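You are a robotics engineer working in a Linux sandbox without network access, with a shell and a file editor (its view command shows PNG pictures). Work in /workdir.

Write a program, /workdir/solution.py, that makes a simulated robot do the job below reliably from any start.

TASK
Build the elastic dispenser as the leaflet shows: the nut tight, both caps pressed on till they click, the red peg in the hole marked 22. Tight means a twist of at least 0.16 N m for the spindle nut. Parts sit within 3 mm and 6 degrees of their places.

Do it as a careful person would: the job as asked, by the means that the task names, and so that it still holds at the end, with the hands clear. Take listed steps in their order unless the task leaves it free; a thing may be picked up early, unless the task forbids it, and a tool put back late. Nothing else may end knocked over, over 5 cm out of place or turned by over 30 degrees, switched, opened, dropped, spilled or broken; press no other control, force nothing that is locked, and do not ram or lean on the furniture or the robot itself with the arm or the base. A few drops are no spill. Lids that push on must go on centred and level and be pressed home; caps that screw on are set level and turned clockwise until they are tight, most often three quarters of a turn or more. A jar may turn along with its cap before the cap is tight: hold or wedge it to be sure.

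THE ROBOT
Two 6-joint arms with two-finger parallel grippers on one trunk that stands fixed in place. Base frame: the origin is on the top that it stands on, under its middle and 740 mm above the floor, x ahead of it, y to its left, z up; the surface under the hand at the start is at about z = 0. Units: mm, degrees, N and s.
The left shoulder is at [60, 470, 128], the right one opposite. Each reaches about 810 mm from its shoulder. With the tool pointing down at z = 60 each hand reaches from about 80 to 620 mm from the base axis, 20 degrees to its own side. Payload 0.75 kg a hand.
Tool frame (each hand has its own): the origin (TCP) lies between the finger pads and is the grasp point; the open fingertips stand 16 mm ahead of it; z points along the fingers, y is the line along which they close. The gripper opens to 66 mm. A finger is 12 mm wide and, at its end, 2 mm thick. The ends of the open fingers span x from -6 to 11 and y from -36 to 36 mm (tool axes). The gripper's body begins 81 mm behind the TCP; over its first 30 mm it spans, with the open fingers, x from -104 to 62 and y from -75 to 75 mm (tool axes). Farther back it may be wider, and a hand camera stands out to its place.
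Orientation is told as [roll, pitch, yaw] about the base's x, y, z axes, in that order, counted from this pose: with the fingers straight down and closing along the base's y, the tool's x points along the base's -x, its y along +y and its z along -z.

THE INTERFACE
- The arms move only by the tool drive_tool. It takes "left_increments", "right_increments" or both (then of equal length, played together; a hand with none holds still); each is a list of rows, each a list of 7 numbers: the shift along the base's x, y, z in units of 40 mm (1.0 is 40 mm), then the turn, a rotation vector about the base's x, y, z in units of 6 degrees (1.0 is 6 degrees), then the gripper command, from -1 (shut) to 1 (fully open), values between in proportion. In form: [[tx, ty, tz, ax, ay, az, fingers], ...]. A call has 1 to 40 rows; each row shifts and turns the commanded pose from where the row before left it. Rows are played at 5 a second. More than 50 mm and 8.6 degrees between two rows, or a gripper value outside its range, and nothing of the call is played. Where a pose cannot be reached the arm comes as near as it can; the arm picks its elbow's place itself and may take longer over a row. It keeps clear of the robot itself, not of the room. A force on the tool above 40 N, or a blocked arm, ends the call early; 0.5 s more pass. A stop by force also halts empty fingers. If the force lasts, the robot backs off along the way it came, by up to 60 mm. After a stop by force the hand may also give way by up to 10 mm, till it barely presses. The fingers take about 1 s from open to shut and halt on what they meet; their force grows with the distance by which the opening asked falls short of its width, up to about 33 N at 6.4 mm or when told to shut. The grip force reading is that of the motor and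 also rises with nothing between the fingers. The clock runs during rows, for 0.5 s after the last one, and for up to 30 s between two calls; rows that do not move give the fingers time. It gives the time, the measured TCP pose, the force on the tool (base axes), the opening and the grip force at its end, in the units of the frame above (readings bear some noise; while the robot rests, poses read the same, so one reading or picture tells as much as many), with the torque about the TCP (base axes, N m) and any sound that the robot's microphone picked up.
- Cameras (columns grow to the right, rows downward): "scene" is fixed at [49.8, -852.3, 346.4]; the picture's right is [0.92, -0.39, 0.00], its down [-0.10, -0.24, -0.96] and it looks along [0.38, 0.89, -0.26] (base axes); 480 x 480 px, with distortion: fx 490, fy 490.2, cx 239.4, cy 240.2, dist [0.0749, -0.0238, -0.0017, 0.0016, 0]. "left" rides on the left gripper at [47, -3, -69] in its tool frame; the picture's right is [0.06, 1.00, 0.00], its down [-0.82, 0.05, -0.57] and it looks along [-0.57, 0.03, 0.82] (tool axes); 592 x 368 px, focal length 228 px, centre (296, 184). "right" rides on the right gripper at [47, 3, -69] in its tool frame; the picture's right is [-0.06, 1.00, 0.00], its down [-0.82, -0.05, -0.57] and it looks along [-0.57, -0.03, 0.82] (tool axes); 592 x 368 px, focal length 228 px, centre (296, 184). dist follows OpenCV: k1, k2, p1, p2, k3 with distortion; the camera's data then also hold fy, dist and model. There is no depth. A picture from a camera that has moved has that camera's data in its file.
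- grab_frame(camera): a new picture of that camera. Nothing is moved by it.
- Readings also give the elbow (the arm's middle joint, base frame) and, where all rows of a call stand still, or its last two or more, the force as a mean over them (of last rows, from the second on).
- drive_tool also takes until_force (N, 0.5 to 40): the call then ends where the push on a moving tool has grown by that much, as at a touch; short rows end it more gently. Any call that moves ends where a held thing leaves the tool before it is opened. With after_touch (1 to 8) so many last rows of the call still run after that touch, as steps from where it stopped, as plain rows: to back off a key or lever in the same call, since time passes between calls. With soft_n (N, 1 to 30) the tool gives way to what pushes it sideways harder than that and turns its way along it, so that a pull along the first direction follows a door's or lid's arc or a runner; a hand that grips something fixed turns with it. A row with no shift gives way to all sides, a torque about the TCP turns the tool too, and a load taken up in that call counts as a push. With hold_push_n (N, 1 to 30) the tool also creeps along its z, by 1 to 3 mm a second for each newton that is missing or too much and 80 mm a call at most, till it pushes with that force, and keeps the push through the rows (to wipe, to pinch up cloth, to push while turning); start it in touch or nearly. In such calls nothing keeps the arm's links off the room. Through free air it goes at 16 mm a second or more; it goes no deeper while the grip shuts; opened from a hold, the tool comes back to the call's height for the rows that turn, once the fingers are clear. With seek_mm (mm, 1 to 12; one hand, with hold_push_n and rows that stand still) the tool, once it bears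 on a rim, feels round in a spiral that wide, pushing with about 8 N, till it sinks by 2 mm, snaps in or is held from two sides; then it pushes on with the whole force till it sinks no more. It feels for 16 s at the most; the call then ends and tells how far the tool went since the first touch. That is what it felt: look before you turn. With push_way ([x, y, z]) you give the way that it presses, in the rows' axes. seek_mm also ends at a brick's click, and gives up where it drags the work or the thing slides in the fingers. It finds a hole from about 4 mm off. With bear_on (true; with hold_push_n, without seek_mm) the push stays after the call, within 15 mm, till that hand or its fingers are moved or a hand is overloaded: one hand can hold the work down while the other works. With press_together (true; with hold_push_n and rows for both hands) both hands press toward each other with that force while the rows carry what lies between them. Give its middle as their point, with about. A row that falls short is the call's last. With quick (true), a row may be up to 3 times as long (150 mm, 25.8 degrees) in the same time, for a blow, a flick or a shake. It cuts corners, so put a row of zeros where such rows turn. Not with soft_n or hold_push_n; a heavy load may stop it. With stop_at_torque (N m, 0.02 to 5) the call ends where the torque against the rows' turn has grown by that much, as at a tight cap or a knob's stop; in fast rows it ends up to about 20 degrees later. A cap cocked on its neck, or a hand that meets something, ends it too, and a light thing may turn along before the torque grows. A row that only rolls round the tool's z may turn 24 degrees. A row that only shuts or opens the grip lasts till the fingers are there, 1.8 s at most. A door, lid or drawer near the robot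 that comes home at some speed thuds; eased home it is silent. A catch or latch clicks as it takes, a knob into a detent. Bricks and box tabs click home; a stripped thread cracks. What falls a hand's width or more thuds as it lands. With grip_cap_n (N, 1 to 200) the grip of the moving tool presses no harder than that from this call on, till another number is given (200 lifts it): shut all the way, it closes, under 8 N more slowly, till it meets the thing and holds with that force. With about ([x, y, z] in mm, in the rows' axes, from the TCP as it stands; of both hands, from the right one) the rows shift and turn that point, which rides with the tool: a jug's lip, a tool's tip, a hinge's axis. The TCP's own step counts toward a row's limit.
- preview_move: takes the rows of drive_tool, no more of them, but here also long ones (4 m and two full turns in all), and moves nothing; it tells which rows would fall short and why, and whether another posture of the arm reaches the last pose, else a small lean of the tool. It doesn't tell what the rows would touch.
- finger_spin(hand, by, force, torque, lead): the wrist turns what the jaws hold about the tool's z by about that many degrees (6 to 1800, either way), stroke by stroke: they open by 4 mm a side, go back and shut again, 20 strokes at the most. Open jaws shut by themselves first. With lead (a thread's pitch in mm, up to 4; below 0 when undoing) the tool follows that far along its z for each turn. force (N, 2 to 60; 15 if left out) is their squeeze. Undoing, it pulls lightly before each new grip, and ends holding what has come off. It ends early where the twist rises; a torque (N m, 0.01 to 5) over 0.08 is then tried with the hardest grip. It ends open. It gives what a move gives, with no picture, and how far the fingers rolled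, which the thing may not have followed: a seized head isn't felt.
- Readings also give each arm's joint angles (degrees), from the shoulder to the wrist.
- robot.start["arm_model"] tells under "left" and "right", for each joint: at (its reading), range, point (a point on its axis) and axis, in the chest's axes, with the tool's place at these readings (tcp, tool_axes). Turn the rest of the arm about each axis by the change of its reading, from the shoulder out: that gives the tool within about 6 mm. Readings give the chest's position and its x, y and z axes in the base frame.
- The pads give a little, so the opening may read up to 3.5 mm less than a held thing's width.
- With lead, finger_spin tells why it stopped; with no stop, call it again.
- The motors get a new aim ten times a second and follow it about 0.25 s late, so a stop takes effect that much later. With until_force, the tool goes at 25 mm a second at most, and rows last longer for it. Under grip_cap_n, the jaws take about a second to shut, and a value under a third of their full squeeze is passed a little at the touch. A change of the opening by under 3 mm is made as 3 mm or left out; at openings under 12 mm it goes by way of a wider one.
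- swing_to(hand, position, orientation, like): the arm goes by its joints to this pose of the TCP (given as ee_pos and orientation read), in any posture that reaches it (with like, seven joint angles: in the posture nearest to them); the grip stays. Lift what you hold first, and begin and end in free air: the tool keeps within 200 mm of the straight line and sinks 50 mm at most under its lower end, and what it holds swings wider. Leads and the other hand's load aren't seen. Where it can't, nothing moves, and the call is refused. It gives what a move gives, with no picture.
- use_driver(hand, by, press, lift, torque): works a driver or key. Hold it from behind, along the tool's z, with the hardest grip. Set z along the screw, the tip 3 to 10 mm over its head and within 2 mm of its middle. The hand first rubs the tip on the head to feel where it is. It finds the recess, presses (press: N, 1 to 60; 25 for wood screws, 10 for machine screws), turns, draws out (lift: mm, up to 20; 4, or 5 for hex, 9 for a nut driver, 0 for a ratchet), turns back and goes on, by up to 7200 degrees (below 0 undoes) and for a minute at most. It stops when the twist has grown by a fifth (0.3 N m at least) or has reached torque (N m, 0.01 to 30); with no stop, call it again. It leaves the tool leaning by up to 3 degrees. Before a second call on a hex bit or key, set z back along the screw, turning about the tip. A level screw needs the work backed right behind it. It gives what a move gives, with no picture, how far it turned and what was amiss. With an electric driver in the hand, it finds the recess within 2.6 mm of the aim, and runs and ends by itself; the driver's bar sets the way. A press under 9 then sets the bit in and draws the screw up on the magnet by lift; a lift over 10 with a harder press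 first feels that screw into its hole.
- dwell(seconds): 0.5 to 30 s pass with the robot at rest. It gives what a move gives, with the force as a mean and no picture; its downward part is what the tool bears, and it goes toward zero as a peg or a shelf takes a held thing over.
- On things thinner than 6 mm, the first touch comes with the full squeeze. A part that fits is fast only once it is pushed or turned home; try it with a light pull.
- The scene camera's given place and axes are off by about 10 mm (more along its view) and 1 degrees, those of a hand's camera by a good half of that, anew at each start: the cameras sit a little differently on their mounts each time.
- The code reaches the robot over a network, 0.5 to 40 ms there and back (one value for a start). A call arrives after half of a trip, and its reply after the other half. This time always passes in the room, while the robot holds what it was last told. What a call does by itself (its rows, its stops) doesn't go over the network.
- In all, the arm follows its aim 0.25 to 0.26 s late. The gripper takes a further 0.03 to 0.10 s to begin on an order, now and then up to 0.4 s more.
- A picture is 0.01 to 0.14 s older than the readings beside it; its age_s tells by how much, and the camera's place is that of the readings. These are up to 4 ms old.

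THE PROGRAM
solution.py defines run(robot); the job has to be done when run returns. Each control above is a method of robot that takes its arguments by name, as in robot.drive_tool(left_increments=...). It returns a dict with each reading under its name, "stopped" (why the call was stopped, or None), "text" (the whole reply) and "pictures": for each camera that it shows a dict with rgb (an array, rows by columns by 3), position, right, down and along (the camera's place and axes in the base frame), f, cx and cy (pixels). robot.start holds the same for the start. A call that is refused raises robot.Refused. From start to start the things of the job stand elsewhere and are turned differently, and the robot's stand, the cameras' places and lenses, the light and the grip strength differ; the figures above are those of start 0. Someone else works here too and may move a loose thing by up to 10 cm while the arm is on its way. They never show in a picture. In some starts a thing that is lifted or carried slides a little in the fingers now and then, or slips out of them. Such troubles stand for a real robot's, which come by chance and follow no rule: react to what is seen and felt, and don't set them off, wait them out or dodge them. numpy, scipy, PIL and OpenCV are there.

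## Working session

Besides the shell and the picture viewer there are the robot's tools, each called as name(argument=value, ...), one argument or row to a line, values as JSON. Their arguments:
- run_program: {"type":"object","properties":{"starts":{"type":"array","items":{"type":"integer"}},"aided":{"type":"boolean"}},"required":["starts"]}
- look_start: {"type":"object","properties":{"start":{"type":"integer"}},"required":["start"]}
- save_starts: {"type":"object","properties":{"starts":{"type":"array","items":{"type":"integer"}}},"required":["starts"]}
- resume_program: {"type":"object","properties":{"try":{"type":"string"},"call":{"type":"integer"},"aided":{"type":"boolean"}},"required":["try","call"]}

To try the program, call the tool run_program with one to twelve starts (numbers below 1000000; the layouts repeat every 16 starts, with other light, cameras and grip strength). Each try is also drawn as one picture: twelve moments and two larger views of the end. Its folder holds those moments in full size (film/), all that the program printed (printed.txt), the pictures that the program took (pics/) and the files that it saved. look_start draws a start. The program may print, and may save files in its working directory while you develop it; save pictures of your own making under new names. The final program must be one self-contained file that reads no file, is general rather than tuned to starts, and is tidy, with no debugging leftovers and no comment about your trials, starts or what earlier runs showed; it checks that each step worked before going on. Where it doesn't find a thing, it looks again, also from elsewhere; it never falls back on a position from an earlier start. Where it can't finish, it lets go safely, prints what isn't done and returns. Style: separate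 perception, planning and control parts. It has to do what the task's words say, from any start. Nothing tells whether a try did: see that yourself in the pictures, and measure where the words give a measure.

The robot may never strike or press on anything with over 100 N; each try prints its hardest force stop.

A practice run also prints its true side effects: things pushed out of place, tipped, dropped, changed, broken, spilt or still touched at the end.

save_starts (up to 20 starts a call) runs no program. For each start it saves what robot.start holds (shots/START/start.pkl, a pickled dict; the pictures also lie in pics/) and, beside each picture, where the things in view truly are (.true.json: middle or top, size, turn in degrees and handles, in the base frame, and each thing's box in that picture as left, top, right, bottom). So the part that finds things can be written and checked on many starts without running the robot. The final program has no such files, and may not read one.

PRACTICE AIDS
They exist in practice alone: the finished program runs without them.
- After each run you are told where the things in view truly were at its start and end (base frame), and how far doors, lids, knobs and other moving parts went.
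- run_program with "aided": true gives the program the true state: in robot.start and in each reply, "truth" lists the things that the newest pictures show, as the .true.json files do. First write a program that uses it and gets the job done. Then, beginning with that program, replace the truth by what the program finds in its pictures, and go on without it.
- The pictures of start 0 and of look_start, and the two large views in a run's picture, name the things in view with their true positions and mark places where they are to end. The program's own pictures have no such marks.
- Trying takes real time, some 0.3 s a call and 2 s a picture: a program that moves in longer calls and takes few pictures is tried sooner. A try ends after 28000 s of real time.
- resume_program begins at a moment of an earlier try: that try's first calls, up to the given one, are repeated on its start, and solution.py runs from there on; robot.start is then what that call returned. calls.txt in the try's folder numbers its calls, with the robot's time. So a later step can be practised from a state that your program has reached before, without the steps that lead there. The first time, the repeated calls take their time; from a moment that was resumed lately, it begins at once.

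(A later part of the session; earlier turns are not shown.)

```bash
cd /workdir && ls && wc -l src/*.py && cat src/00_head.py src/10_geometry.py src/15_kinematics.py
```

```text
build.py
pics
runs
shots
solution.py
src
start0
tmp
   11 src/00_head.py
   91 src/10_geometry.py
   56 src/15_kinematics.py
  135 src/20_shapes.py
   71 src/21_kit.py
   54 src/22_hand.py
  170 src/30_vision.py
  141 src/32_calibration.py
  185 src/40_parts.py
  247 src/50_planning.py
  136 src/60_arm.py
  223 src/70_job.py
 1520 total
"""Builds the elastic dispenser in the order of its leaflet."""

from collections import namedtuple
from itertools import islice, product

import cv2
import numpy as np
from scipy.ndimage import distance_transform_edt, gaussian_filter1d
from scipy.optimize import least_squares
from scipy.spatial.transform import Rotation

# ----------------------------------------------------------------------------
# Geometry helpers (4 x 4 poses, mm and radians unless a name says degrees)
# ----------------------------------------------------------------------------

UP = np.array([0.0, 0.0, 1.0])
# Maps of the table share these cells; rows run along x.
CELL = 2.0
GRID = np.float32(np.stack(np.meshgrid(np.arange(20, 780, CELL), np.arange(-660, 660, CELL), 0, indexing="ij"), -1))[:, :, 0]


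def cell_of(points):
    index = np.round((points[..., :2] - GRID[0, 0, :2]) / CELL).astype(int)
    return tuple(np.moveaxis(np.clip(index, 0, np.array(GRID.shape[:2]) - 1), -1, 0))


def unit(v):
    v = np.asarray(v, float)
    return v / np.maximum(np.linalg.norm(v, axis=-1, keepdims=True), 1e-12)


def turn(rotvec):
    return cv2.Rodrigues(np.asarray(rotvec, float))[0]


def turn_of(R):
    return Rotation.from_matrix(R).as_rotvec()


def turn_z(degrees):
    return turn(UP * np.radians(degrees))


def turn_between(a, b):
    """The smallest rotation that takes direction a to direction b."""
    a, b = unit(a), unit(b)
    axis = np.cross(a, b)
    if np.linalg.norm(axis) < 1e-9:
        return np.eye(3) if a @ b > 0 else turn(np.pi * unit(np.cross(a, [0.6, 0.8, 0.1])))
    return turn(unit(axis) * np.arctan2(np.linalg.norm(axis), a @ b))


def pose(R=None, p=(0, 0, 0)):
    T = np.eye(4)
    if R is not None:
        T[:3, :3] = R
    T[:3, 3] = p
    return T


def inverse(T):
    return pose(T[:3, :3].T, -T[:3, :3].T @ T[:3, 3])


def apply(T, points):
    return np.asarray(points, float) @ T[:3, :3].T + T[:3, 3]


def shifted(T, offset):
    return pose(T[:3, :3], T[:3, 3] + offset)


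def small(x):
    """The pose for a shift x[:3] and a rotation vector x[3:]."""
    return pose(turn(x[3:]), x[:3])


def offset_of(T):
    return np.r_[T[:3, 3], turn_of(T[:3, :3])]


def bearing(v):
    return np.degrees(np.arctan2(v[1], v[0]))


def heading(degrees):
    return np.array([np.cos(np.radians(degrees)), np.sin(np.radians(degrees)), 0.0])


def wrap(degrees):
    return (degrees + 180.0) % 360.0 - 180.0


def angle_between(a, b):
    return np.degrees(np.arccos(np.clip(unit(a) @ unit(b), -1, 1)))


def gap(a, b):
    """The level distance between two points."""
    return float(np.hypot(a[0] - b[0], a[1] - b[1]))


# ----------------------------------------------------------------------------
# Kinematics of one arm (joint angles in degrees, shoulder to wrist)
# ----------------------------------------------------------------------------

SIDES = ("left", "right")
UPPER_ARM = np.array([60.0, 0.0, 300.0])
FOREARM = 300.0
WRIST_TO_TOOL = 199.7
TOOL_DOWN = np.diag([-1.0, 1.0, -1.0])
TOOL_IN_WRIST = np.array([[0.0, 0.0, 1.0], [0.0, 1.0, 0.0], [-1.0, 0.0, 0.0]])


def tool_turn(yaw, tilt=0.0):
    """The tool pointing down and leaning its fingers by tilt toward the bearing yaw."""
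    return turn_z(yaw) @ turn([0, -np.radians(tilt), 0]) @ TOOL_DOWN


class Kinematics:
    def __init__(self, side):
        self.sign = 1.0 if side == "right" else -1.0
        self.shoulder = np.array([60.0, -470.0 * self.sign, 128.0])

    def forward(self, joints):
        swing, shoulder, elbow, roll, pitch, spin = np.radians(joints)
        upper = turn([0, 0, self.sign * swing]) @ turn([0, shoulder, 0])
        fore = upper @ turn([0, elbow - np.pi / 2, 0])
        hand = fore @ turn([self.sign * roll, 0, 0]) @ turn([0, pitch, 0]) @ turn([self.sign * spin, 0, 0])
        point = self.shoulder + upper @ UPPER_ARM + FOREARM * fore[:, 0] + WRIST_TO_TOOL * hand[:, 0]
        return pose(hand @ TOOL_IN_WRIST, point)

    def wrist(self, tool):
        return tool[:3, 3] - WRIST_TO_TOOL * tool[:3, 2] - self.shoulder

    def stretch(self, tool):
        """The distance from the shoulder to the wrist."""
        return float(np.linalg.norm(self.wrist(tool)))

    def sag(self, joints):
        """How far the joints give under the arm's own weight."""
        return np.array([0.0, 0.1 + 0.0027 * np.hypot(*self.wrist(self.forward(joints))[:2]), 0.6, 0.0, 0.0, 0.0])

    def backward(self, tool):
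        """The joint angles with the elbow up and the wrist bent down."""
        wrist, upper = self.wrist(tool), np.linalg.norm(UPPER_ARM)
        span = min(np.linalg.norm(wrist), upper + FOREARM - 0.5)
        crook = np.arctan2(UPPER_ARM[0], UPPER_ARM[2])
        bend = np.arccos((span ** 2 - upper ** 2 - FOREARM ** 2) / (2 * upper * FOREARM))
        lean = np.arctan2(np.hypot(*wrist[:2]), wrist[2])
        shoulder = lean - np.arctan2(FOREARM * np.sin(bend), upper + FOREARM * np.cos(bend)) - crook
        swing, elbow = np.arctan2(wrist[1], wrist[0]), bend + crook
        fore = turn([0, 0, swing]) @ turn([0, shoulder + elbow - np.pi / 2, 0])
        M = fore.T @ tool[:3, :3] @ TOOL_IN_WRIST.T
        roll, pitch, spin = np.arctan2(M[1, 0], -M[2, 0]), np.arccos(np.clip(M[0, 0], -1, 1)), np.arctan2(M[0, 1], M[0, 2])
        return np.degrees([self.sign * swing, shoulder, elbow, self.sign * roll, pitch, self.sign * spin])
```

```bash
cd /workdir && cat src/20_shapes.py src/21_kit.py src/22_hand.py
```

```text
# ----------------------------------------------------------------------------
# Shapes: the kit's parts as cylinders, boxes and holes, each in its own frame
# ----------------------------------------------------------------------------

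class Solid:
    """What cylinders and boxes share: a colour class and a test for rays."""

    def blocks(self, points, eye, margin):
        """Which of the sight lines from the points to the eye pass through the solid."""
        near, far = self.span(points, eye - points, margin)
        return (np.maximum(near, 0.0) < np.minimum(far, 1.0))

    @staticmethod
    def slab(start, step, low, high):
        step = np.where(np.abs(step) < 1e-9, 1e-9, step)
        a, b = (low - start) / step, (high - start) / step
        return np.minimum(a, b), np.maximum(a, b)


def circle_edge(centre, radius):
    angles = np.linspace(0, 2 * np.pi, int(np.clip(4 * round(radius), 24, 120)), endpoint=False)
    out = np.c_[np.cos(angles), np.sin(angles), 0 * angles]
    return centre + radius * out, np.cross(UP, out), out


def line_edge(a, b, out, step):
    count = max(2, int(round(np.linalg.norm(b - a)) / step))
    share = (np.arange(count)[:, None] + 1.0) / (count + 1)
    return a + share * (b - a), np.tile(unit(b - a), (count, 1)), np.tile(out, (count, 1))


class Cylinder(Solid):
    def __init__(self, radius, low, high, colour, at=(0, 0), rims="tb", sides=True):
        self.radius, self.low, self.high, self.colour = radius, low, high, colour
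        self.at, self.rims, self.sides = np.array([at[0], at[1], 0.0]), rims, sides
        rim = circle_edge(self.at, radius)[0]
        self.corners = np.r_[rim + UP * low, rim + UP * high]

    def span(self, start, step, margin):
        near, far = self.slab(start[:, 2], step[:, 2], self.low - margin, self.high + margin)
        p, d = (start - self.at)[:, :2], step[:, :2]
        a, b = np.maximum((d * d).sum(1), 1e-9), (p * d).sum(1)
        square = b * b - a * ((p * p).sum(1) - (self.radius + margin) ** 2)
        root = np.sqrt(np.maximum(square, 0))
        return np.maximum(near, (-b - root) / a), np.minimum(far, (-b + root) / a)

    def edges(self, eye):
        for rim, height in (("t", self.high), ("b", self.low)):
            if rim in self.rims:
                yield circle_edge(self.at + UP * height, self.radius)
        distance = gap(eye, self.at)
        if self.sides and self.high - self.low > 3.5 and distance > 1.5 * self.radius:
            for side in (-1, 1):
                out = heading(bearing(eye - self.at) + side * np.degrees(np.arccos(self.radius / distance)))
                foot = self.at + self.radius * out
                yield line_edge(foot + UP * self.low, foot + UP * self.high, out, 1.5)


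class Box(Solid):
    def __init__(self, low, high, colour, step=3.0, foot=True):
        self.low, self.high = np.array(low, float), np.array(high, float)
        self.colour, self.step, self.foot = colour, step, foot
        self.corners = np.array(list(product(*zip(self.low, self.high))))

    def span(self, start, step, margin):
        near, far = self.slab(start, step, self.low - margin, self.high + margin)
        return near.max(1), far.min(1)

    def edges(self, eye):
        (x0, y0, z0), (x1, y1, z1) = self.low, self.high
        corners = np.array([[x0, y0, 0], [x1, y0, 0], [x1, y1, 0], [x0, y1, 0]])
        for k in range(4):
            a, b = corners[k], corners[(k + 1) % 4]
            out = unit(np.cross(b - a, UP))
            for height in (z1, z0)[:1 + self.foot]:
                yield line_edge(a + UP * height, b + UP * height, out, self.step)


class Hole:
    """The mouth of a bore; it faces up, or down where facing is -1."""

    def __init__(self, radius, height, at=(0, 0), facing=1, dark=True):
        self.radius, self.centre = radius, np.array([at[0], at[1], height], float)
        self.facing, self.dark = facing, dark


class Shape:
    """Solids and holes; of the colours named as rounded only the outlines count."""

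    def __init__(self, solids, holes=(), rounded=()):
        self.solids, self.holes, self.rounded = list(solids), list(holes), rounded
        self.colours = sorted({solid.colour for solid in self.solids})
        self.corners = np.concatenate([solid.corners for solid in self.solids])
        self.height = self.corners[:, 2].max()
        self.radius = np.hypot(*self.corners[:, :2].T).max()
        self.top_area = cv2.contourArea(cv2.convexHull(np.float32(self.corners[:, :2])))
        self.side_area = sum(np.ptp(solid.corners[:, 0]) * np.ptp(solid.corners[:, 2]) for solid in self.solids)

    def blocks(self, points, eye, margin, colour=None):
        hit = np.zeros(len(points), bool)
        for solid in self.solids:
            if colour in (None, solid.colour):
                hit |= solid.blocks(points, eye, margin)
        return hit

    def edges(self, eye):
        """Edge samples for an eye: points, tangents, outward ways, cues and which are in sight.

        The cue says what the picture has to show there: the solid's colour ending (an
        outline), a dark hole, or any step at all (a crease).
        """
        rows = []
        for solid in self.solids:
            for points, tangents, out in solid.edges(eye):
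                rows.append((points, tangents, out, np.full(len(points), solid.colour, object)))
        for hole in self.holes:
            if (eye[2] - hole.centre[2]) * hole.facing > 0:
                cue = "dark" if hole.dark else "crease"
                points, tangents, out = circle_edge(hole.centre, hole.radius)
                rows.append((points, tangents, out, np.full(len(points), cue, object)))
        points, tangents, out, cues = (np.concatenate(column) for column in zip(*rows))
        sight = unit(eye - points)
        seen = ~self.blocks(points + 0.3 * sight, eye, -0.02)
        across = unit(np.cross(tangents, sight))
        across *= np.sign((across * out).sum(1) + 1e-9)[:, None]
        for colour in self.colours:
            own = np.flatnonzero(cues == colour)
            beside = points[own] + 0.7 * across[own] - 400 * sight[own]
            inside = own[self.blocks(beside, eye, 0.0, colour)]
            cues[inside] = "crease"
            if colour in self.rounded:
                seen[inside] = False
        return points, tangents, across, cues, seen


# The base's frame lies under its middle; u runs along the rule from 0 to 26, v away from it.
PLATE_TOP = 14.0
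RULE_TOP = 28.0
SPINDLE = np.array([-90.0, 19.0, 0.0])
SPINDLE_TOP = 74.0
PINS = np.array([[45.0, 13.0, 0.0], [75.0, 35.0, 0.0], [105.0, 13.0, 0.0]])
PIN_TOP = 55.0
RULE_HOLES = {mark: np.array([10.0 * mark - 135.0, -52.0, 0.0]) for mark in (18, 20, 22, 24, 26)}

BASE = Shape(
    [Box((-154.6, -74.5, 0), (154.6, 74.5, 13.2), "green", foot=False),
     Box((-145.05, -70.1, PLATE_TOP), (145.05, -43.9, RULE_TOP), "warm"),
     Cylinder(4.9, PLATE_TOP, 62, "dark", SPINDLE, rims="b"),
     Cylinder(3.7, 62, SPINDLE_TOP, "dark", SPINDLE, rims="", sides=False)]
    + [Cylinder(2.84, PLATE_TOP, PIN_TOP - 2, "dark", pin, rims="b") for pin in PINS],
    [Hole(4.12, RULE_TOP, at) for at in RULE_HOLES.values()], rounded=("green",))



# The board's frame lies on the table under its middle, with x away from the robot.
BOARD_TOP = 12.0
BOARD_HALF = np.array([290.0, 360.0])
LEAFLET_FOOT, LEAFLET_HALF_WIDTH, LEAFLET_SLOPE = 86.0, 210.0, 1.38
BOARD = Shape(
    [Box((*-BOARD_HALF, 0), (*BOARD_HALF, BOARD_TOP), "blue", step=10, foot=False),
     Box((0, -135, BOARD_TOP), (30, -105, 27), "warm", foot=False)]
    + [Box((x - 2, 111, BOARD_TOP), (x + 2, 159, 20), "warm", foot=False) for x in (6.5, 24.5)]
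    + [Box((-254, y - 3, BOARD_TOP), (-190, y + 3, 24), "warm", foot=False) for y in (-271, -239)],
    [Hole(4.3, 27, (15, -120))])

# A kind of part: its shape; its hue against the board's (logarithms of red to green and of
# green to blue); its width between the fingers and the height at which they take it;
# and, in the base's frame, its seats and the top of what it slides onto or into.
Kind = namedtuple("Kind", "name shape hue width grip seats entry")

WASHER = Kind(
    "brake washer", Shape([Cylinder(19, 0, 6, "warm")], [Hole(5.8, 6), Hole(5.8, 0, facing=-1)]),
    (0.41, 0.23), 38.0, 4.6, [SPINDLE + 14 * UP], SPINDLE_TOP)
TURNTABLE = Kind(
    "turntable", Shape([Cylinder(52, 0, 3, "dark", rims="t", sides=False), Cylinder(10.9, 3, 41, "dark")],
                       [Hole(5.9, 41)]),
    (0.03, -0.01), 21.8, 27.0, [SPINDLE + 20 * UP], SPINDLE_TOP)
ROLL = Kind(
    "elastic roll", Shape([Cylinder(47, 0, 13, "blue"), Cylinder(16.5, 13, 34, "warm")], [Hole(12, 34)]),
    (-0.07, -0.31), 33.0, 24.0, [SPINDLE + 23 * UP], SPINDLE_TOP)
COVER = Kind(
    "reel cover", Shape([Cylinder(52, 0, 3, "white", rims="t", sides=False), Cylinder(23.8, 3, 20, "white")],
                        [Hole(18, 20)]),
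    (0.06, 0.01), 47.6, 13.0, [SPINDLE + 36 * UP], SPINDLE_TOP)
NUT = Kind(
    "spindle nut", Shape([Cylinder(20.6, 6, 16, "dark"), Cylinder(10, 0, 6, "dark", rims="", sides=False)],
                         [Hole(4.2, 16)]),
    (0.04, -0.05), 41.2, 10.5, [SPINDLE + 61.5 * UP], SPINDLE_TOP)
ROLLER = Kind(
    "guide roller", Shape([Cylinder(10.5, 0, 3, "warm", sides=False), Cylinder(8.9, 3, 21, "warm", rims=""),
                           Cylinder(10.5, 21, 24, "warm", sides=False)], [Hole(3.55, 24), Hole(3.55, 0, facing=-1)]),
    (0.55, 0.49), 21.0, 12.0, [pin + 14 * UP for pin in PINS], PIN_TOP)
BRIDGE_MIDDLE = np.array([75.0, 24.0, 0.0])
BRIDGE = Kind(
    "bridge plate", Shape([Box((-42.8, -22, 0), (42.8, 22, 5), "metal", step=2, foot=False)],
                          [Hole(3.6, 5, pin - BRIDGE_MIDDLE, dark=False) for pin in PINS]),
    (0.06, 0.0), 44.0, 4.6, [BRIDGE_MIDDLE + 38 * UP], PIN_TOP)
CAP = Kind(
    "pin cap", Shape([Cylinder(7.45, 0, 14.3, "blue"), Cylinder(5, 14.3, 17, "blue", rims="t", sides=False)],
                     [Hole(3.4, 0, facing=-1)]),
    (-0.32, -0.52), 14.9, 9.0, [pin + 43 * UP for pin in PINS[::2]], PIN_TOP)
PEG = Kind(
    "red peg", Shape([Cylinder(7, 12.2, 34.5, "red"), Cylinder(4, 0, 12.2, "red", rims="b"),
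                      Cylinder(5.7, 34.5, 36, "red", rims="t", sides=False)]),
    (0.82, 0.05), 14.0, 23.5, [RULE_HOLES[22] + 16 * UP], RULE_TOP)
LEAFLET_ORDER = (WASHER, TURNTABLE, ROLL, COVER, NUT, ROLLER, BRIDGE, CAP, PEG)
# The hand, in the tool's frame; a finger's y counts outward from its pad.
FULL_OPEN = 66.0
GRIP_POINT = np.array([2.5, 0.0, 10.0])
FINGER_EDGES = (((7.13, -0.07, 15.64), (-1.43, -0.12, 15.59), (0, -1, 1), 8),
                ((-1.43, -0.12, 15.59), (-18.08, 4.5, -30), (-1, -1, 0), 40),
                ((8.41, 1.86, 15.64), (15.54, 17.33, -20), (1, 1, 0), 30))
FINGER_HULLS = (np.array([(7.2, -0.1, 15.7), (-1.5, -0.1, 15.7), (8.5, 1.9, 15.7), (-1.5, 1.9, 15.7),
                          (15.6, 17.4, -20), (-18.1, 4.5, -30), (17.5, 6.5, -36), (18, 24, -36),
                          (-28, 7, -58), (-28, 30, -58)]),
                np.array([(19, 6.5, -36), (19, 90, -36), (20, 6.5, -59), (22, 90, -59), (-28, 7, -58)]))


def both_fingers(points, opening):
    return [(np.asarray(points, float) + [0, opening / 2, 0]) * [1, side, 1] for side in (1, -1)]


def hand_points(opening):
    """Points on the outside of fingers, camera and gripper; those far from the tips have room added."""
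    sections = np.array([(15.7, -1.5, 8.5, 0, 2), (-20, -15.5, 16.6, 3, 18.5), (-36, -22, 20, 4, 26),
                         (-58, -31, 23, 5, 38), (-76, -33, 25, 0, 46)])
    finger = []
    for z in np.r_[15.7:0:-2, 0:-76:-5]:
        x0, x1, y0, y1 = (np.interp(-z, -sections[:, 0], column) for column in sections.T[1:])
        finger += list(product(np.linspace(x0, x1, 5), np.linspace(y0, y1, 3), [z]))
    camera = product(np.linspace(30, 67, 6), np.linspace(-26, 26, 7), (-54, -76))
    body = product(np.linspace(-108, 66, 18), np.linspace(-79, 79, 16), (-77,))
    back = product((-108, -60, 0, 66), np.linspace(-79, 79, 7), (-115, -170))
    return np.concatenate(both_fingers(finger, opening) + [list(camera), list(body), list(back)])


def camera_mount(side):
    """Where a hand's camera is meant to sit."""
    sign = 1.0 if side == "left" else -1.0
    along = unit([-0.574, 0.0345 * sign, 0.818])
    down = unit(np.cross(along, [0.06 * sign, 0.998, 0.0]))
    return pose(np.c_[np.cross(down, along), down, along], [47.0, -3.0 * sign, -68.5])


class FingerOutline:
    """The edges of the fingers that their own camera sees, as a shape to be fitted."""

    def __init__(self, opening):
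        rows = []
        for start, end, out, count in FINGER_EDGES:
            for (a, b), side in zip(both_fingers([start, end], opening), (1, -1)):
                points = a + np.linspace(0.1, 0.9, count)[:, None] * (b - a)
                rows.append((points, np.tile(unit(b - a), (count, 1)), np.tile(unit(out) * [1, side, 1], (count, 1))))
        self.rows = [np.concatenate(column) for column in zip(*rows)]

    def edges(self, eye):
        count = len(self.rows[0])
        return (*self.rows, np.full(count, "dark", object), np.ones(count, bool))
```

```bash
cd /workdir && cat src/30_vision.py src/32_calibration.py
```

```text
# ----------------------------------------------------------------------------
# Perception: colours, edges and the fit of a shape to pictures
# ----------------------------------------------------------------------------

GAMMA = 2.2
# What sets a colour off from its surroundings, as weights of the logarithms of red, green and blue.
TINTS = {"warm": (1, 0, -1), "blue": (-1, 0, 1), "green": (-1, 1, 0), "red": (1, -1, 0),
         "dark": (-1 / 3, -1 / 3, -1 / 3), "white": (1 / 3, 1 / 3, 1 / 3)}


def ramp(value, low, high):
    return np.clip((value - low) / (high - low), 0.0, 1.0)


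def log_colour(rgb):
    return np.log(rgb + 12.0)


class View:
    """One picture with the pose of its camera (x right, y down, z ahead)."""

    def __init__(self, picture, camera):
        self.picture = picture
        self.rgb = np.asarray(picture["rgb"], np.float32)
        self.light = (self.rgb / 255) ** GAMMA
        self.focal = float(picture["f"])
        self.centre = np.array([picture["cx"], picture["cy"]], float) - 0.5
        self.camera = camera
        self.free = np.zeros(self.rgb.shape[:2], np.uint8)
        self.free[4:-4, 4:-4] = 1

    def pixels_of(self, local):
        return local[..., :2] / np.maximum(local[..., 2:], 1.0) * self.focal + self.centre

    def project(self, points):
        return self.pixels_of(apply(inverse(self.camera), points))

    def on_level(self, pixels, height):
        """Where the pixels' rays meet a level plane."""
        rays = (np.asarray(pixels) - self.centre) / self.focal @ self.camera[:3, :2].T + self.camera[:3, 2]
        return self.camera[:3, 3] + rays * (height - self.camera[2, 3]) / np.minimum(rays[..., 2:], -1e-3)

    def tint(self, colour):
        return log_colour(cv2.GaussianBlur(self.rgb, (0, 0), 0.8)) @ np.float32(TINTS[colour])

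    def blobs(self, colour, smallest, largest, step=0.08):
        """Pixel lists of the patches that a tint sets off at any of many levels."""
        tint = self.tint(colour)
        shown = tint[self.free > 0]
        for level in np.arange(np.percentile(shown, 25), shown.max(), step):
            _, labels, stats, _ = cv2.connectedComponentsWithStats(((tint > level) & (self.free > 0)).astype(np.uint8))
            for label in 1 + np.flatnonzero((stats[1:, 4] > smallest) & (stats[1:, 4] < largest)):
                left, top, width, height, _ = stats[label]
                yield np.argwhere(labels[top:top + height, left:left + width] == label)[:, ::-1] + (left, top)

    def from_above(self, height):
        """The picture as a map of a level plane, and how much each cell of it is worth."""
        rays = GRID + np.float32(height * UP - self.camera[:3, 3])
        local = rays @ np.float32(self.camera[:3, :3])
        pixels, square = self.pixels_of(local), (rays * rays).sum(2)
        shown = cv2.erode(self.sample(self.free, pixels) * (local[..., 2] > 30), np.ones((3, 3)))
        worth = shown * ramp(-rays[..., 2] / np.sqrt(square), 0.5, 0.75) * (9e4 / square) ** 2
        return log_colour(self.sample(self.rgb, pixels)), np.float32(worth)

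    def shows(self, pixels):
        height, width = self.free.shape
        u, v = np.clip(np.round(np.atleast_2d(pixels)), 0, [width - 1, height - 1]).astype(int).T
        return self.free[v, u] > 0

    def sees(self, points):
        return self.shows(self.project(points)) & ((points - self.camera[:3, 3]) @ self.camera[:3, 2] > 30)

    def colours(self, points):
        return log_colour(self.sample(self.rgb, self.project(points)[None])[0]) if len(points) else np.zeros((0, 3))

    @staticmethod
    def sample(image, pixels):
        pixels = np.asarray(pixels, np.float32)
        return cv2.remap(image, pixels[..., 0], pixels[..., 1], cv2.INTER_LINEAR,
                         borderMode=cv2.BORDER_REPLICATE)

    def find_edges(self, pixels, normals, cues, reach):
        """Searches along the normals; gives each edge's distance (px) and a trust from 0 to 1."""
        steps = np.arange(-np.ceil(reach) - 3, np.ceil(reach) + 3.01, 0.5)
        line = pixels[:, None] + steps[None, :, None] * normals[:, None]
        aside = 0.8 * normals[:, None, ::-1] * [1, -1]
        light = sum(self.sample(self.light, line + k * aside) for k in (-1, 0, 1)) / 3
        light = gaussian_filter1d(light, 1.0, axis=1, mode="nearest")
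        slope = np.linalg.norm(np.gradient(light, 0.5, axis=1), axis=2)
        profile = 255 * light ** (1 / GAMMA)
        contrast = np.linalg.norm(np.gradient(profile, 0.5, axis=1), axis=2) / (profile.mean(2) + 40)
        change = np.roll(log_colour(profile), 3, axis=1) - np.roll(log_colour(profile), -3, axis=1)
        gate = np.full(slope.shape, 0.6)
        for cue in set(cues) & set(TINTS):
            gate[cues == cue] = np.maximum(ramp(change[cues == cue] @ TINTS[cue], 0.03, 0.25), 0.3 * (reach < 3))
        trust = gate * ramp(contrast, 0.02, 0.12)
        trust *= (slope >= np.roll(slope, 1, axis=1)) & (slope > np.roll(slope, -1, axis=1))
        trust *= np.abs(steps) <= reach + 0.25
        merit = trust * np.sqrt(contrast) * np.exp(-0.8 * (steps / reach) ** 2)
        rows, best = np.arange(len(pixels)), np.clip(merit.argmax(1), 1, len(steps) - 2)
        before, peak, after = (slope[rows, best + k] for k in (-1, 0, 1))
        fine = 0.25 * (before - after) / np.minimum(before - 2 * peak + after, -1e-6)
        return steps[best] + np.clip(fine, -0.25, 0.25), trust[rows, best]

    def edge_matches(self, shape, place, others, reach):
        """The shape's edge samples in sight, with where the picture has them."""
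        to_camera = inverse(self.camera) @ place
        points, tangents, across, cues, seen = shape.edges(inverse(to_camera)[:3, 3])
        local = apply(to_camera, points)
        pixels = self.pixels_of(local)
        seen &= (local[:, 2] > 15) & self.shows(pixels)
        for other, other_place in others:
            to_other = inverse(other_place)
            seen &= ~other.blocks(apply(to_other @ place, points) + 3.0 * unit(
                apply(to_other, self.camera[:3, 3]) - apply(to_other @ place, points)),
                apply(to_other, self.camera[:3, 3]), 1.0)
        index = np.flatnonzero(seen)
        if len(index) == 0:
            return None
        pixels, local = pixels[index], local[index]
        along = unit(self.pixels_of(local + 0.1 * tangents[index] @ to_camera[:3, :3].T) - pixels)
        outward = self.pixels_of(local + 0.1 * across[index] @ to_camera[:3, :3].T) - pixels
        normals = along[:, ::-1] * [1, -1]
        normals *= np.sign((normals * outward).sum(1))[:, None]
        distance, trust = self.find_edges(pixels, normals, cues[index], reach)
        return Matches(index, points[index], pixels + distance[:, None] * normals, normals, trust, cues[index])


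Matches = namedtuple("Matches", "index points pixels normals trust cues")
Fit = namedtuple("Fit", "place support count spread weight")


def fit_shape(shape, views, guess, doubt, reaches=(6, 3, 2, 1.5), others=(), pivot=None, start=None):
    """Moves a shape from its guessed place until its edges lie on those of the pictures.

    doubt gives the guess's standard deviations (3 in mm, 3 in degrees) in the frame pivot.
    The result tells the share of the edges that were found, their number, the remaining
    deviations (mm and radians) and the weight matrix of what the pictures alone say.
    """
    pivot = guess if pivot is None else pivot
    in_pivot = inverse(pivot) @ guess
    prior = np.diag(1 / np.r_[doubt[:3], np.radians(doubt[3:])] ** 2)
    moved = np.eye(4) if start is None else inverse(pivot) @ start @ inverse(in_pivot)
    found, total, weight = 0.0, 0, np.zeros((6, 6))
    for reach in reaches:
        matched = [(view, view.edge_matches(shape, pivot @ moved @ in_pivot, others, reach)) for view in views]
        for scale in (0.6, 0.4, 0.3, 0.3):
            weight, pull, found, total = np.zeros((6, 6)), np.zeros(6), 0.0, 0
            for view, match in matched:
                if match is None:
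                    continue
                to_camera = inverse(view.camera) @ pivot
                points = apply(moved @ in_pivot, match.points)
                local = apply(to_camera, points)
                error = ((view.pixels_of(local) - match.pixels) * match.normals).sum(1)
                depth = np.maximum(local[:, 2:], 1.0)
                slope = np.c_[match.normals, -(match.normals * local[:, :2]).sum(1) / depth[:, 0]]
                slope = (slope * view.focal / depth) @ to_camera[:3, :3]
                jacobian = np.c_[slope, np.cross(points - moved[:3, 3], slope)]
                share = match.trust / (1 + (error / (scale * reach)) ** 2) / max(1.0, reach / 2) ** 2
                weight += (jacobian.T * share) @ jacobian
                pull += jacobian.T @ (share * error)
                found += ((match.trust > 0.15) & (np.abs(error) < 1.0)).sum()
                total += len(error)
            step = -np.linalg.solve(weight + prior, pull + prior @ offset_of(moved))
            moved = pose(turn(step[3:]) @ moved[:3, :3], moved[:3, 3] + step[:3])
    spread = np.sqrt(np.diag(np.linalg.inv(weight + prior)))
    return Fit(pivot @ moved @ in_pivot, found / max(total, 1), int(found), spread, weight)


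# ----------------------------------------------------------------------------
# Perception: the base, and where hands and cameras truly are
# ----------------------------------------------------------------------------

DEGREES = np.array([1, 1, 1, *np.radians([1, 1, 1])])


def base_guesses(view):
    """Rough places of the base, from patches like its yellow rule with the green plate beside them."""
    green, guesses = view.tint("green"), []
    for pixels in view.blobs("warm", 600, 20000):
        centre, size, angle = cv2.minAreaRect(view.on_level(pixels, BOARD_TOP + RULE_TOP - 2)[:, :2].astype(np.float32))
        if not (130 < max(size) < 350 and 16 < min(size) < 55):
            continue
        turns = [pose(turn_z(angle + 90 * (size[1] > size[0]) + half), [*centre, BOARD_TOP]) for half in (0, 180)]
        beside = [(u, v, PLATE_TOP) for u in (-40, 0, 40) for v in (35, 50)]
        place = max(turns, key=lambda place: np.median(view.sample(green, view.project(apply(place, beside))[None])))
        missing = max(0.0, 145 - max(size) / 2)
        for along in ((0.0,) if missing < 20 else (-missing, missing)):
            guess = place @ pose(p=(along, 57, 0))
            if all(np.abs(guess - known)[:2, 3].max() > 12 or guess[:3, 0] @ known[:3, 0] < 0 for known in guesses):
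                guesses.append(guess)
    return guesses


def find_base(view, expected=None):
    """The best fit of the base in one view, free in all six directions, or None."""
    guesses = [guess for guess in [expected] + base_guesses(view)[:8] if guess is not None]
    fits = [fit_shape(BASE, [view], guess, (20, 20, 20, 5, 5, 5), reaches=(20, 12, 8, 5, 3, 2, 1.5, 1.5))
            for guess in guesses]
    fits = [fit for fit in fits if fit.support > 0.6 and fit.count > 150 and abs(fit.place[2, 3] - BOARD_TOP) < 60
            and angle_between(fit.place[:3, 2], UP) < 16]
    return max(fits, key=lambda fit: fit.support * fit.count, default=None)


def whitener(weight, floor):
    """Scales the errors of a fit by what the picture tells, but trusts it no better than floor."""
    covariance = 2.0 * np.linalg.inv(weight + 1e-6 * np.eye(6)) + np.diag((floor * DEGREES) ** 2)
    return np.linalg.cholesky(np.linalg.inv(covariance)).T


class Calibration:
    """Each arm's joint offsets and camera mount, and the base's place, from pictures of base and fingers."""

    DOUBT = np.array([2.0, 0.5, 0.5, 3.0, 3.0, 3.0, 4.0, 4.0, 9.0, 0.6, 0.6, 0.6])

    def __init__(self):
        self.chains = {side: Kinematics(side) for side in SIDES}
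        self.errors = {side: np.zeros(12) for side in SIDES}
        self.greys = {side: np.zeros(3) for side in SIDES}
        self.base = None
        self.base_sightings, self.finger_sightings = [], []

    def tool(self, side, joints):
        return self.chains[side].forward(joints + self.errors[side][:6])

    def joints(self, side, tool):
        """The readings at which the tool truly has this pose."""
        return self.chains[side].backward(tool) - self.errors[side][:6]

    def mount(self, side):
        return camera_mount(side) @ small(self.errors[side][6:] * DEGREES)

    def learn(self, views):
        """Learns from views of the base by one empty, open hand; tells whether they were enough."""
        if not self.learn_fingers(views):
            return False
        left = [view for view in views if not self.learn_base(view)]
        left = [view for view in left if not self.learn_base(view)]
        misfits = [np.linalg.norm(misfit) for misfit in self.misfits()[0]]
        return len(views) - len(left) >= 4 and np.percentile(misfits, 75) < 9

    def learn_fingers(self, views):
        """Fits the fingers' outline; in the median of the pictures only they stay sharp."""
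        side = views[0].side
        median = View(dict(views[0].picture, rgb=np.median([view.rgb for view in views], 0)), camera_mount(side))
        fits = [fit_shape(FingerOutline(views[0].opening), [median], np.eye(4), (5, 5, 8, 0.7, 0.7, 0.7),
                          reaches=(20, 12, 8, 5, 3, 2, 1.5), start=pose(p=median.camera[:3, :3] @ (across, 0, along)))
                for across in (-5, 0, 5) for along in (-12, 0, 12)]
        fit = max(fits, key=lambda fit: fit.support)
        if fit.support < 0.85:
            return False
        scale = whitener(fit.weight, np.array([0.1, 0.1, 0.1, 0.15, 0.15, 0.15]))
        self.finger_sightings.append((side, inverse(median.camera) @ fit.place, scale))
        self.solve()
        return True

    def learn_base(self, view):
        """Fits the base in a view; tells whether it was found."""
        view.locate(self)
        fit = find_base(view, self.base)
        if fit is None:
            return False
        if self.base is None:
            self.base = pose(turn_z(bearing(fit.place[:3, 0])), [*fit.place[:2, 3], BOARD_TOP])
        scale = whitener(fit.weight, np.array([0.3, 0.3, 0.3, 0.1, 0.1, 0.1]))
        self.base_sightings.append((view.side, view.joints, inverse(view.camera) @ fit.place, scale))
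        self.solve()
        return True

    def misfits(self):
        base = [scale @ offset_of(inverse(self.tool(side, joints) @ self.mount(side) @ seen) @ self.base)
                for side, joints, seen, scale in self.base_sightings]
        return base, [scale @ offset_of(inverse(self.mount(side) @ seen)) for side, seen, scale in self.finger_sightings]

    def solve(self):
        def residuals(x):
            self.errors = {side: x[12 * k:12 * k + 12] for k, side in enumerate(SIDES)}
            if self.base is not None:
                self.base = pose(turn_z(x[26]), [x[24], x[25], BOARD_TOP])
            base, fingers = self.misfits()
            tamed = [misfit / (1 + misfit @ misfit / 100) ** 0.25 for misfit in base + fingers]
            return np.concatenate(tamed + [x[:24] / np.tile(self.DOUBT, 2), 1e-3 * (x[24:] - place)])

        place = np.zeros(3) if self.base is None else np.r_[self.base[:2, 3], bearing(self.base[:3, 0])]
        start = np.concatenate([self.errors[side] for side in SIDES] + [place])
        residuals(least_squares(residuals, start, method="lm", xtol=1e-5, ftol=1e-4).x)


class HandView(View):
    """A picture of a hand camera, with the fingers masked out."""

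    def __init__(self, picture, side, joints, opening, calibration):
        super().__init__(picture, None)
        self.side, self.joints, self.opening = side, joints, opening
        self.locate(calibration)

    def locate(self, calibration):
        """Places the camera as the calibration now has it."""
        mount, self.grey = calibration.mount(self.side), calibration.greys[self.side]
        self.tool = calibration.tool(self.side, self.joints)
        self.camera = self.tool @ mount
        hidden = np.ones(self.free.shape, np.uint8)
        hidden[1:-1, 1:-1] = 0
        for hull in FINGER_HULLS:
            for finger in both_fingers(hull, self.opening):
                outline = self.pixels_of(apply(inverse(mount), finger))
                cv2.fillConvexPoly(hidden, cv2.convexHull(np.round(outline).astype(np.int32)), 1)
        self.free = 1 - cv2.dilate(hidden, np.ones((7, 7)))
```

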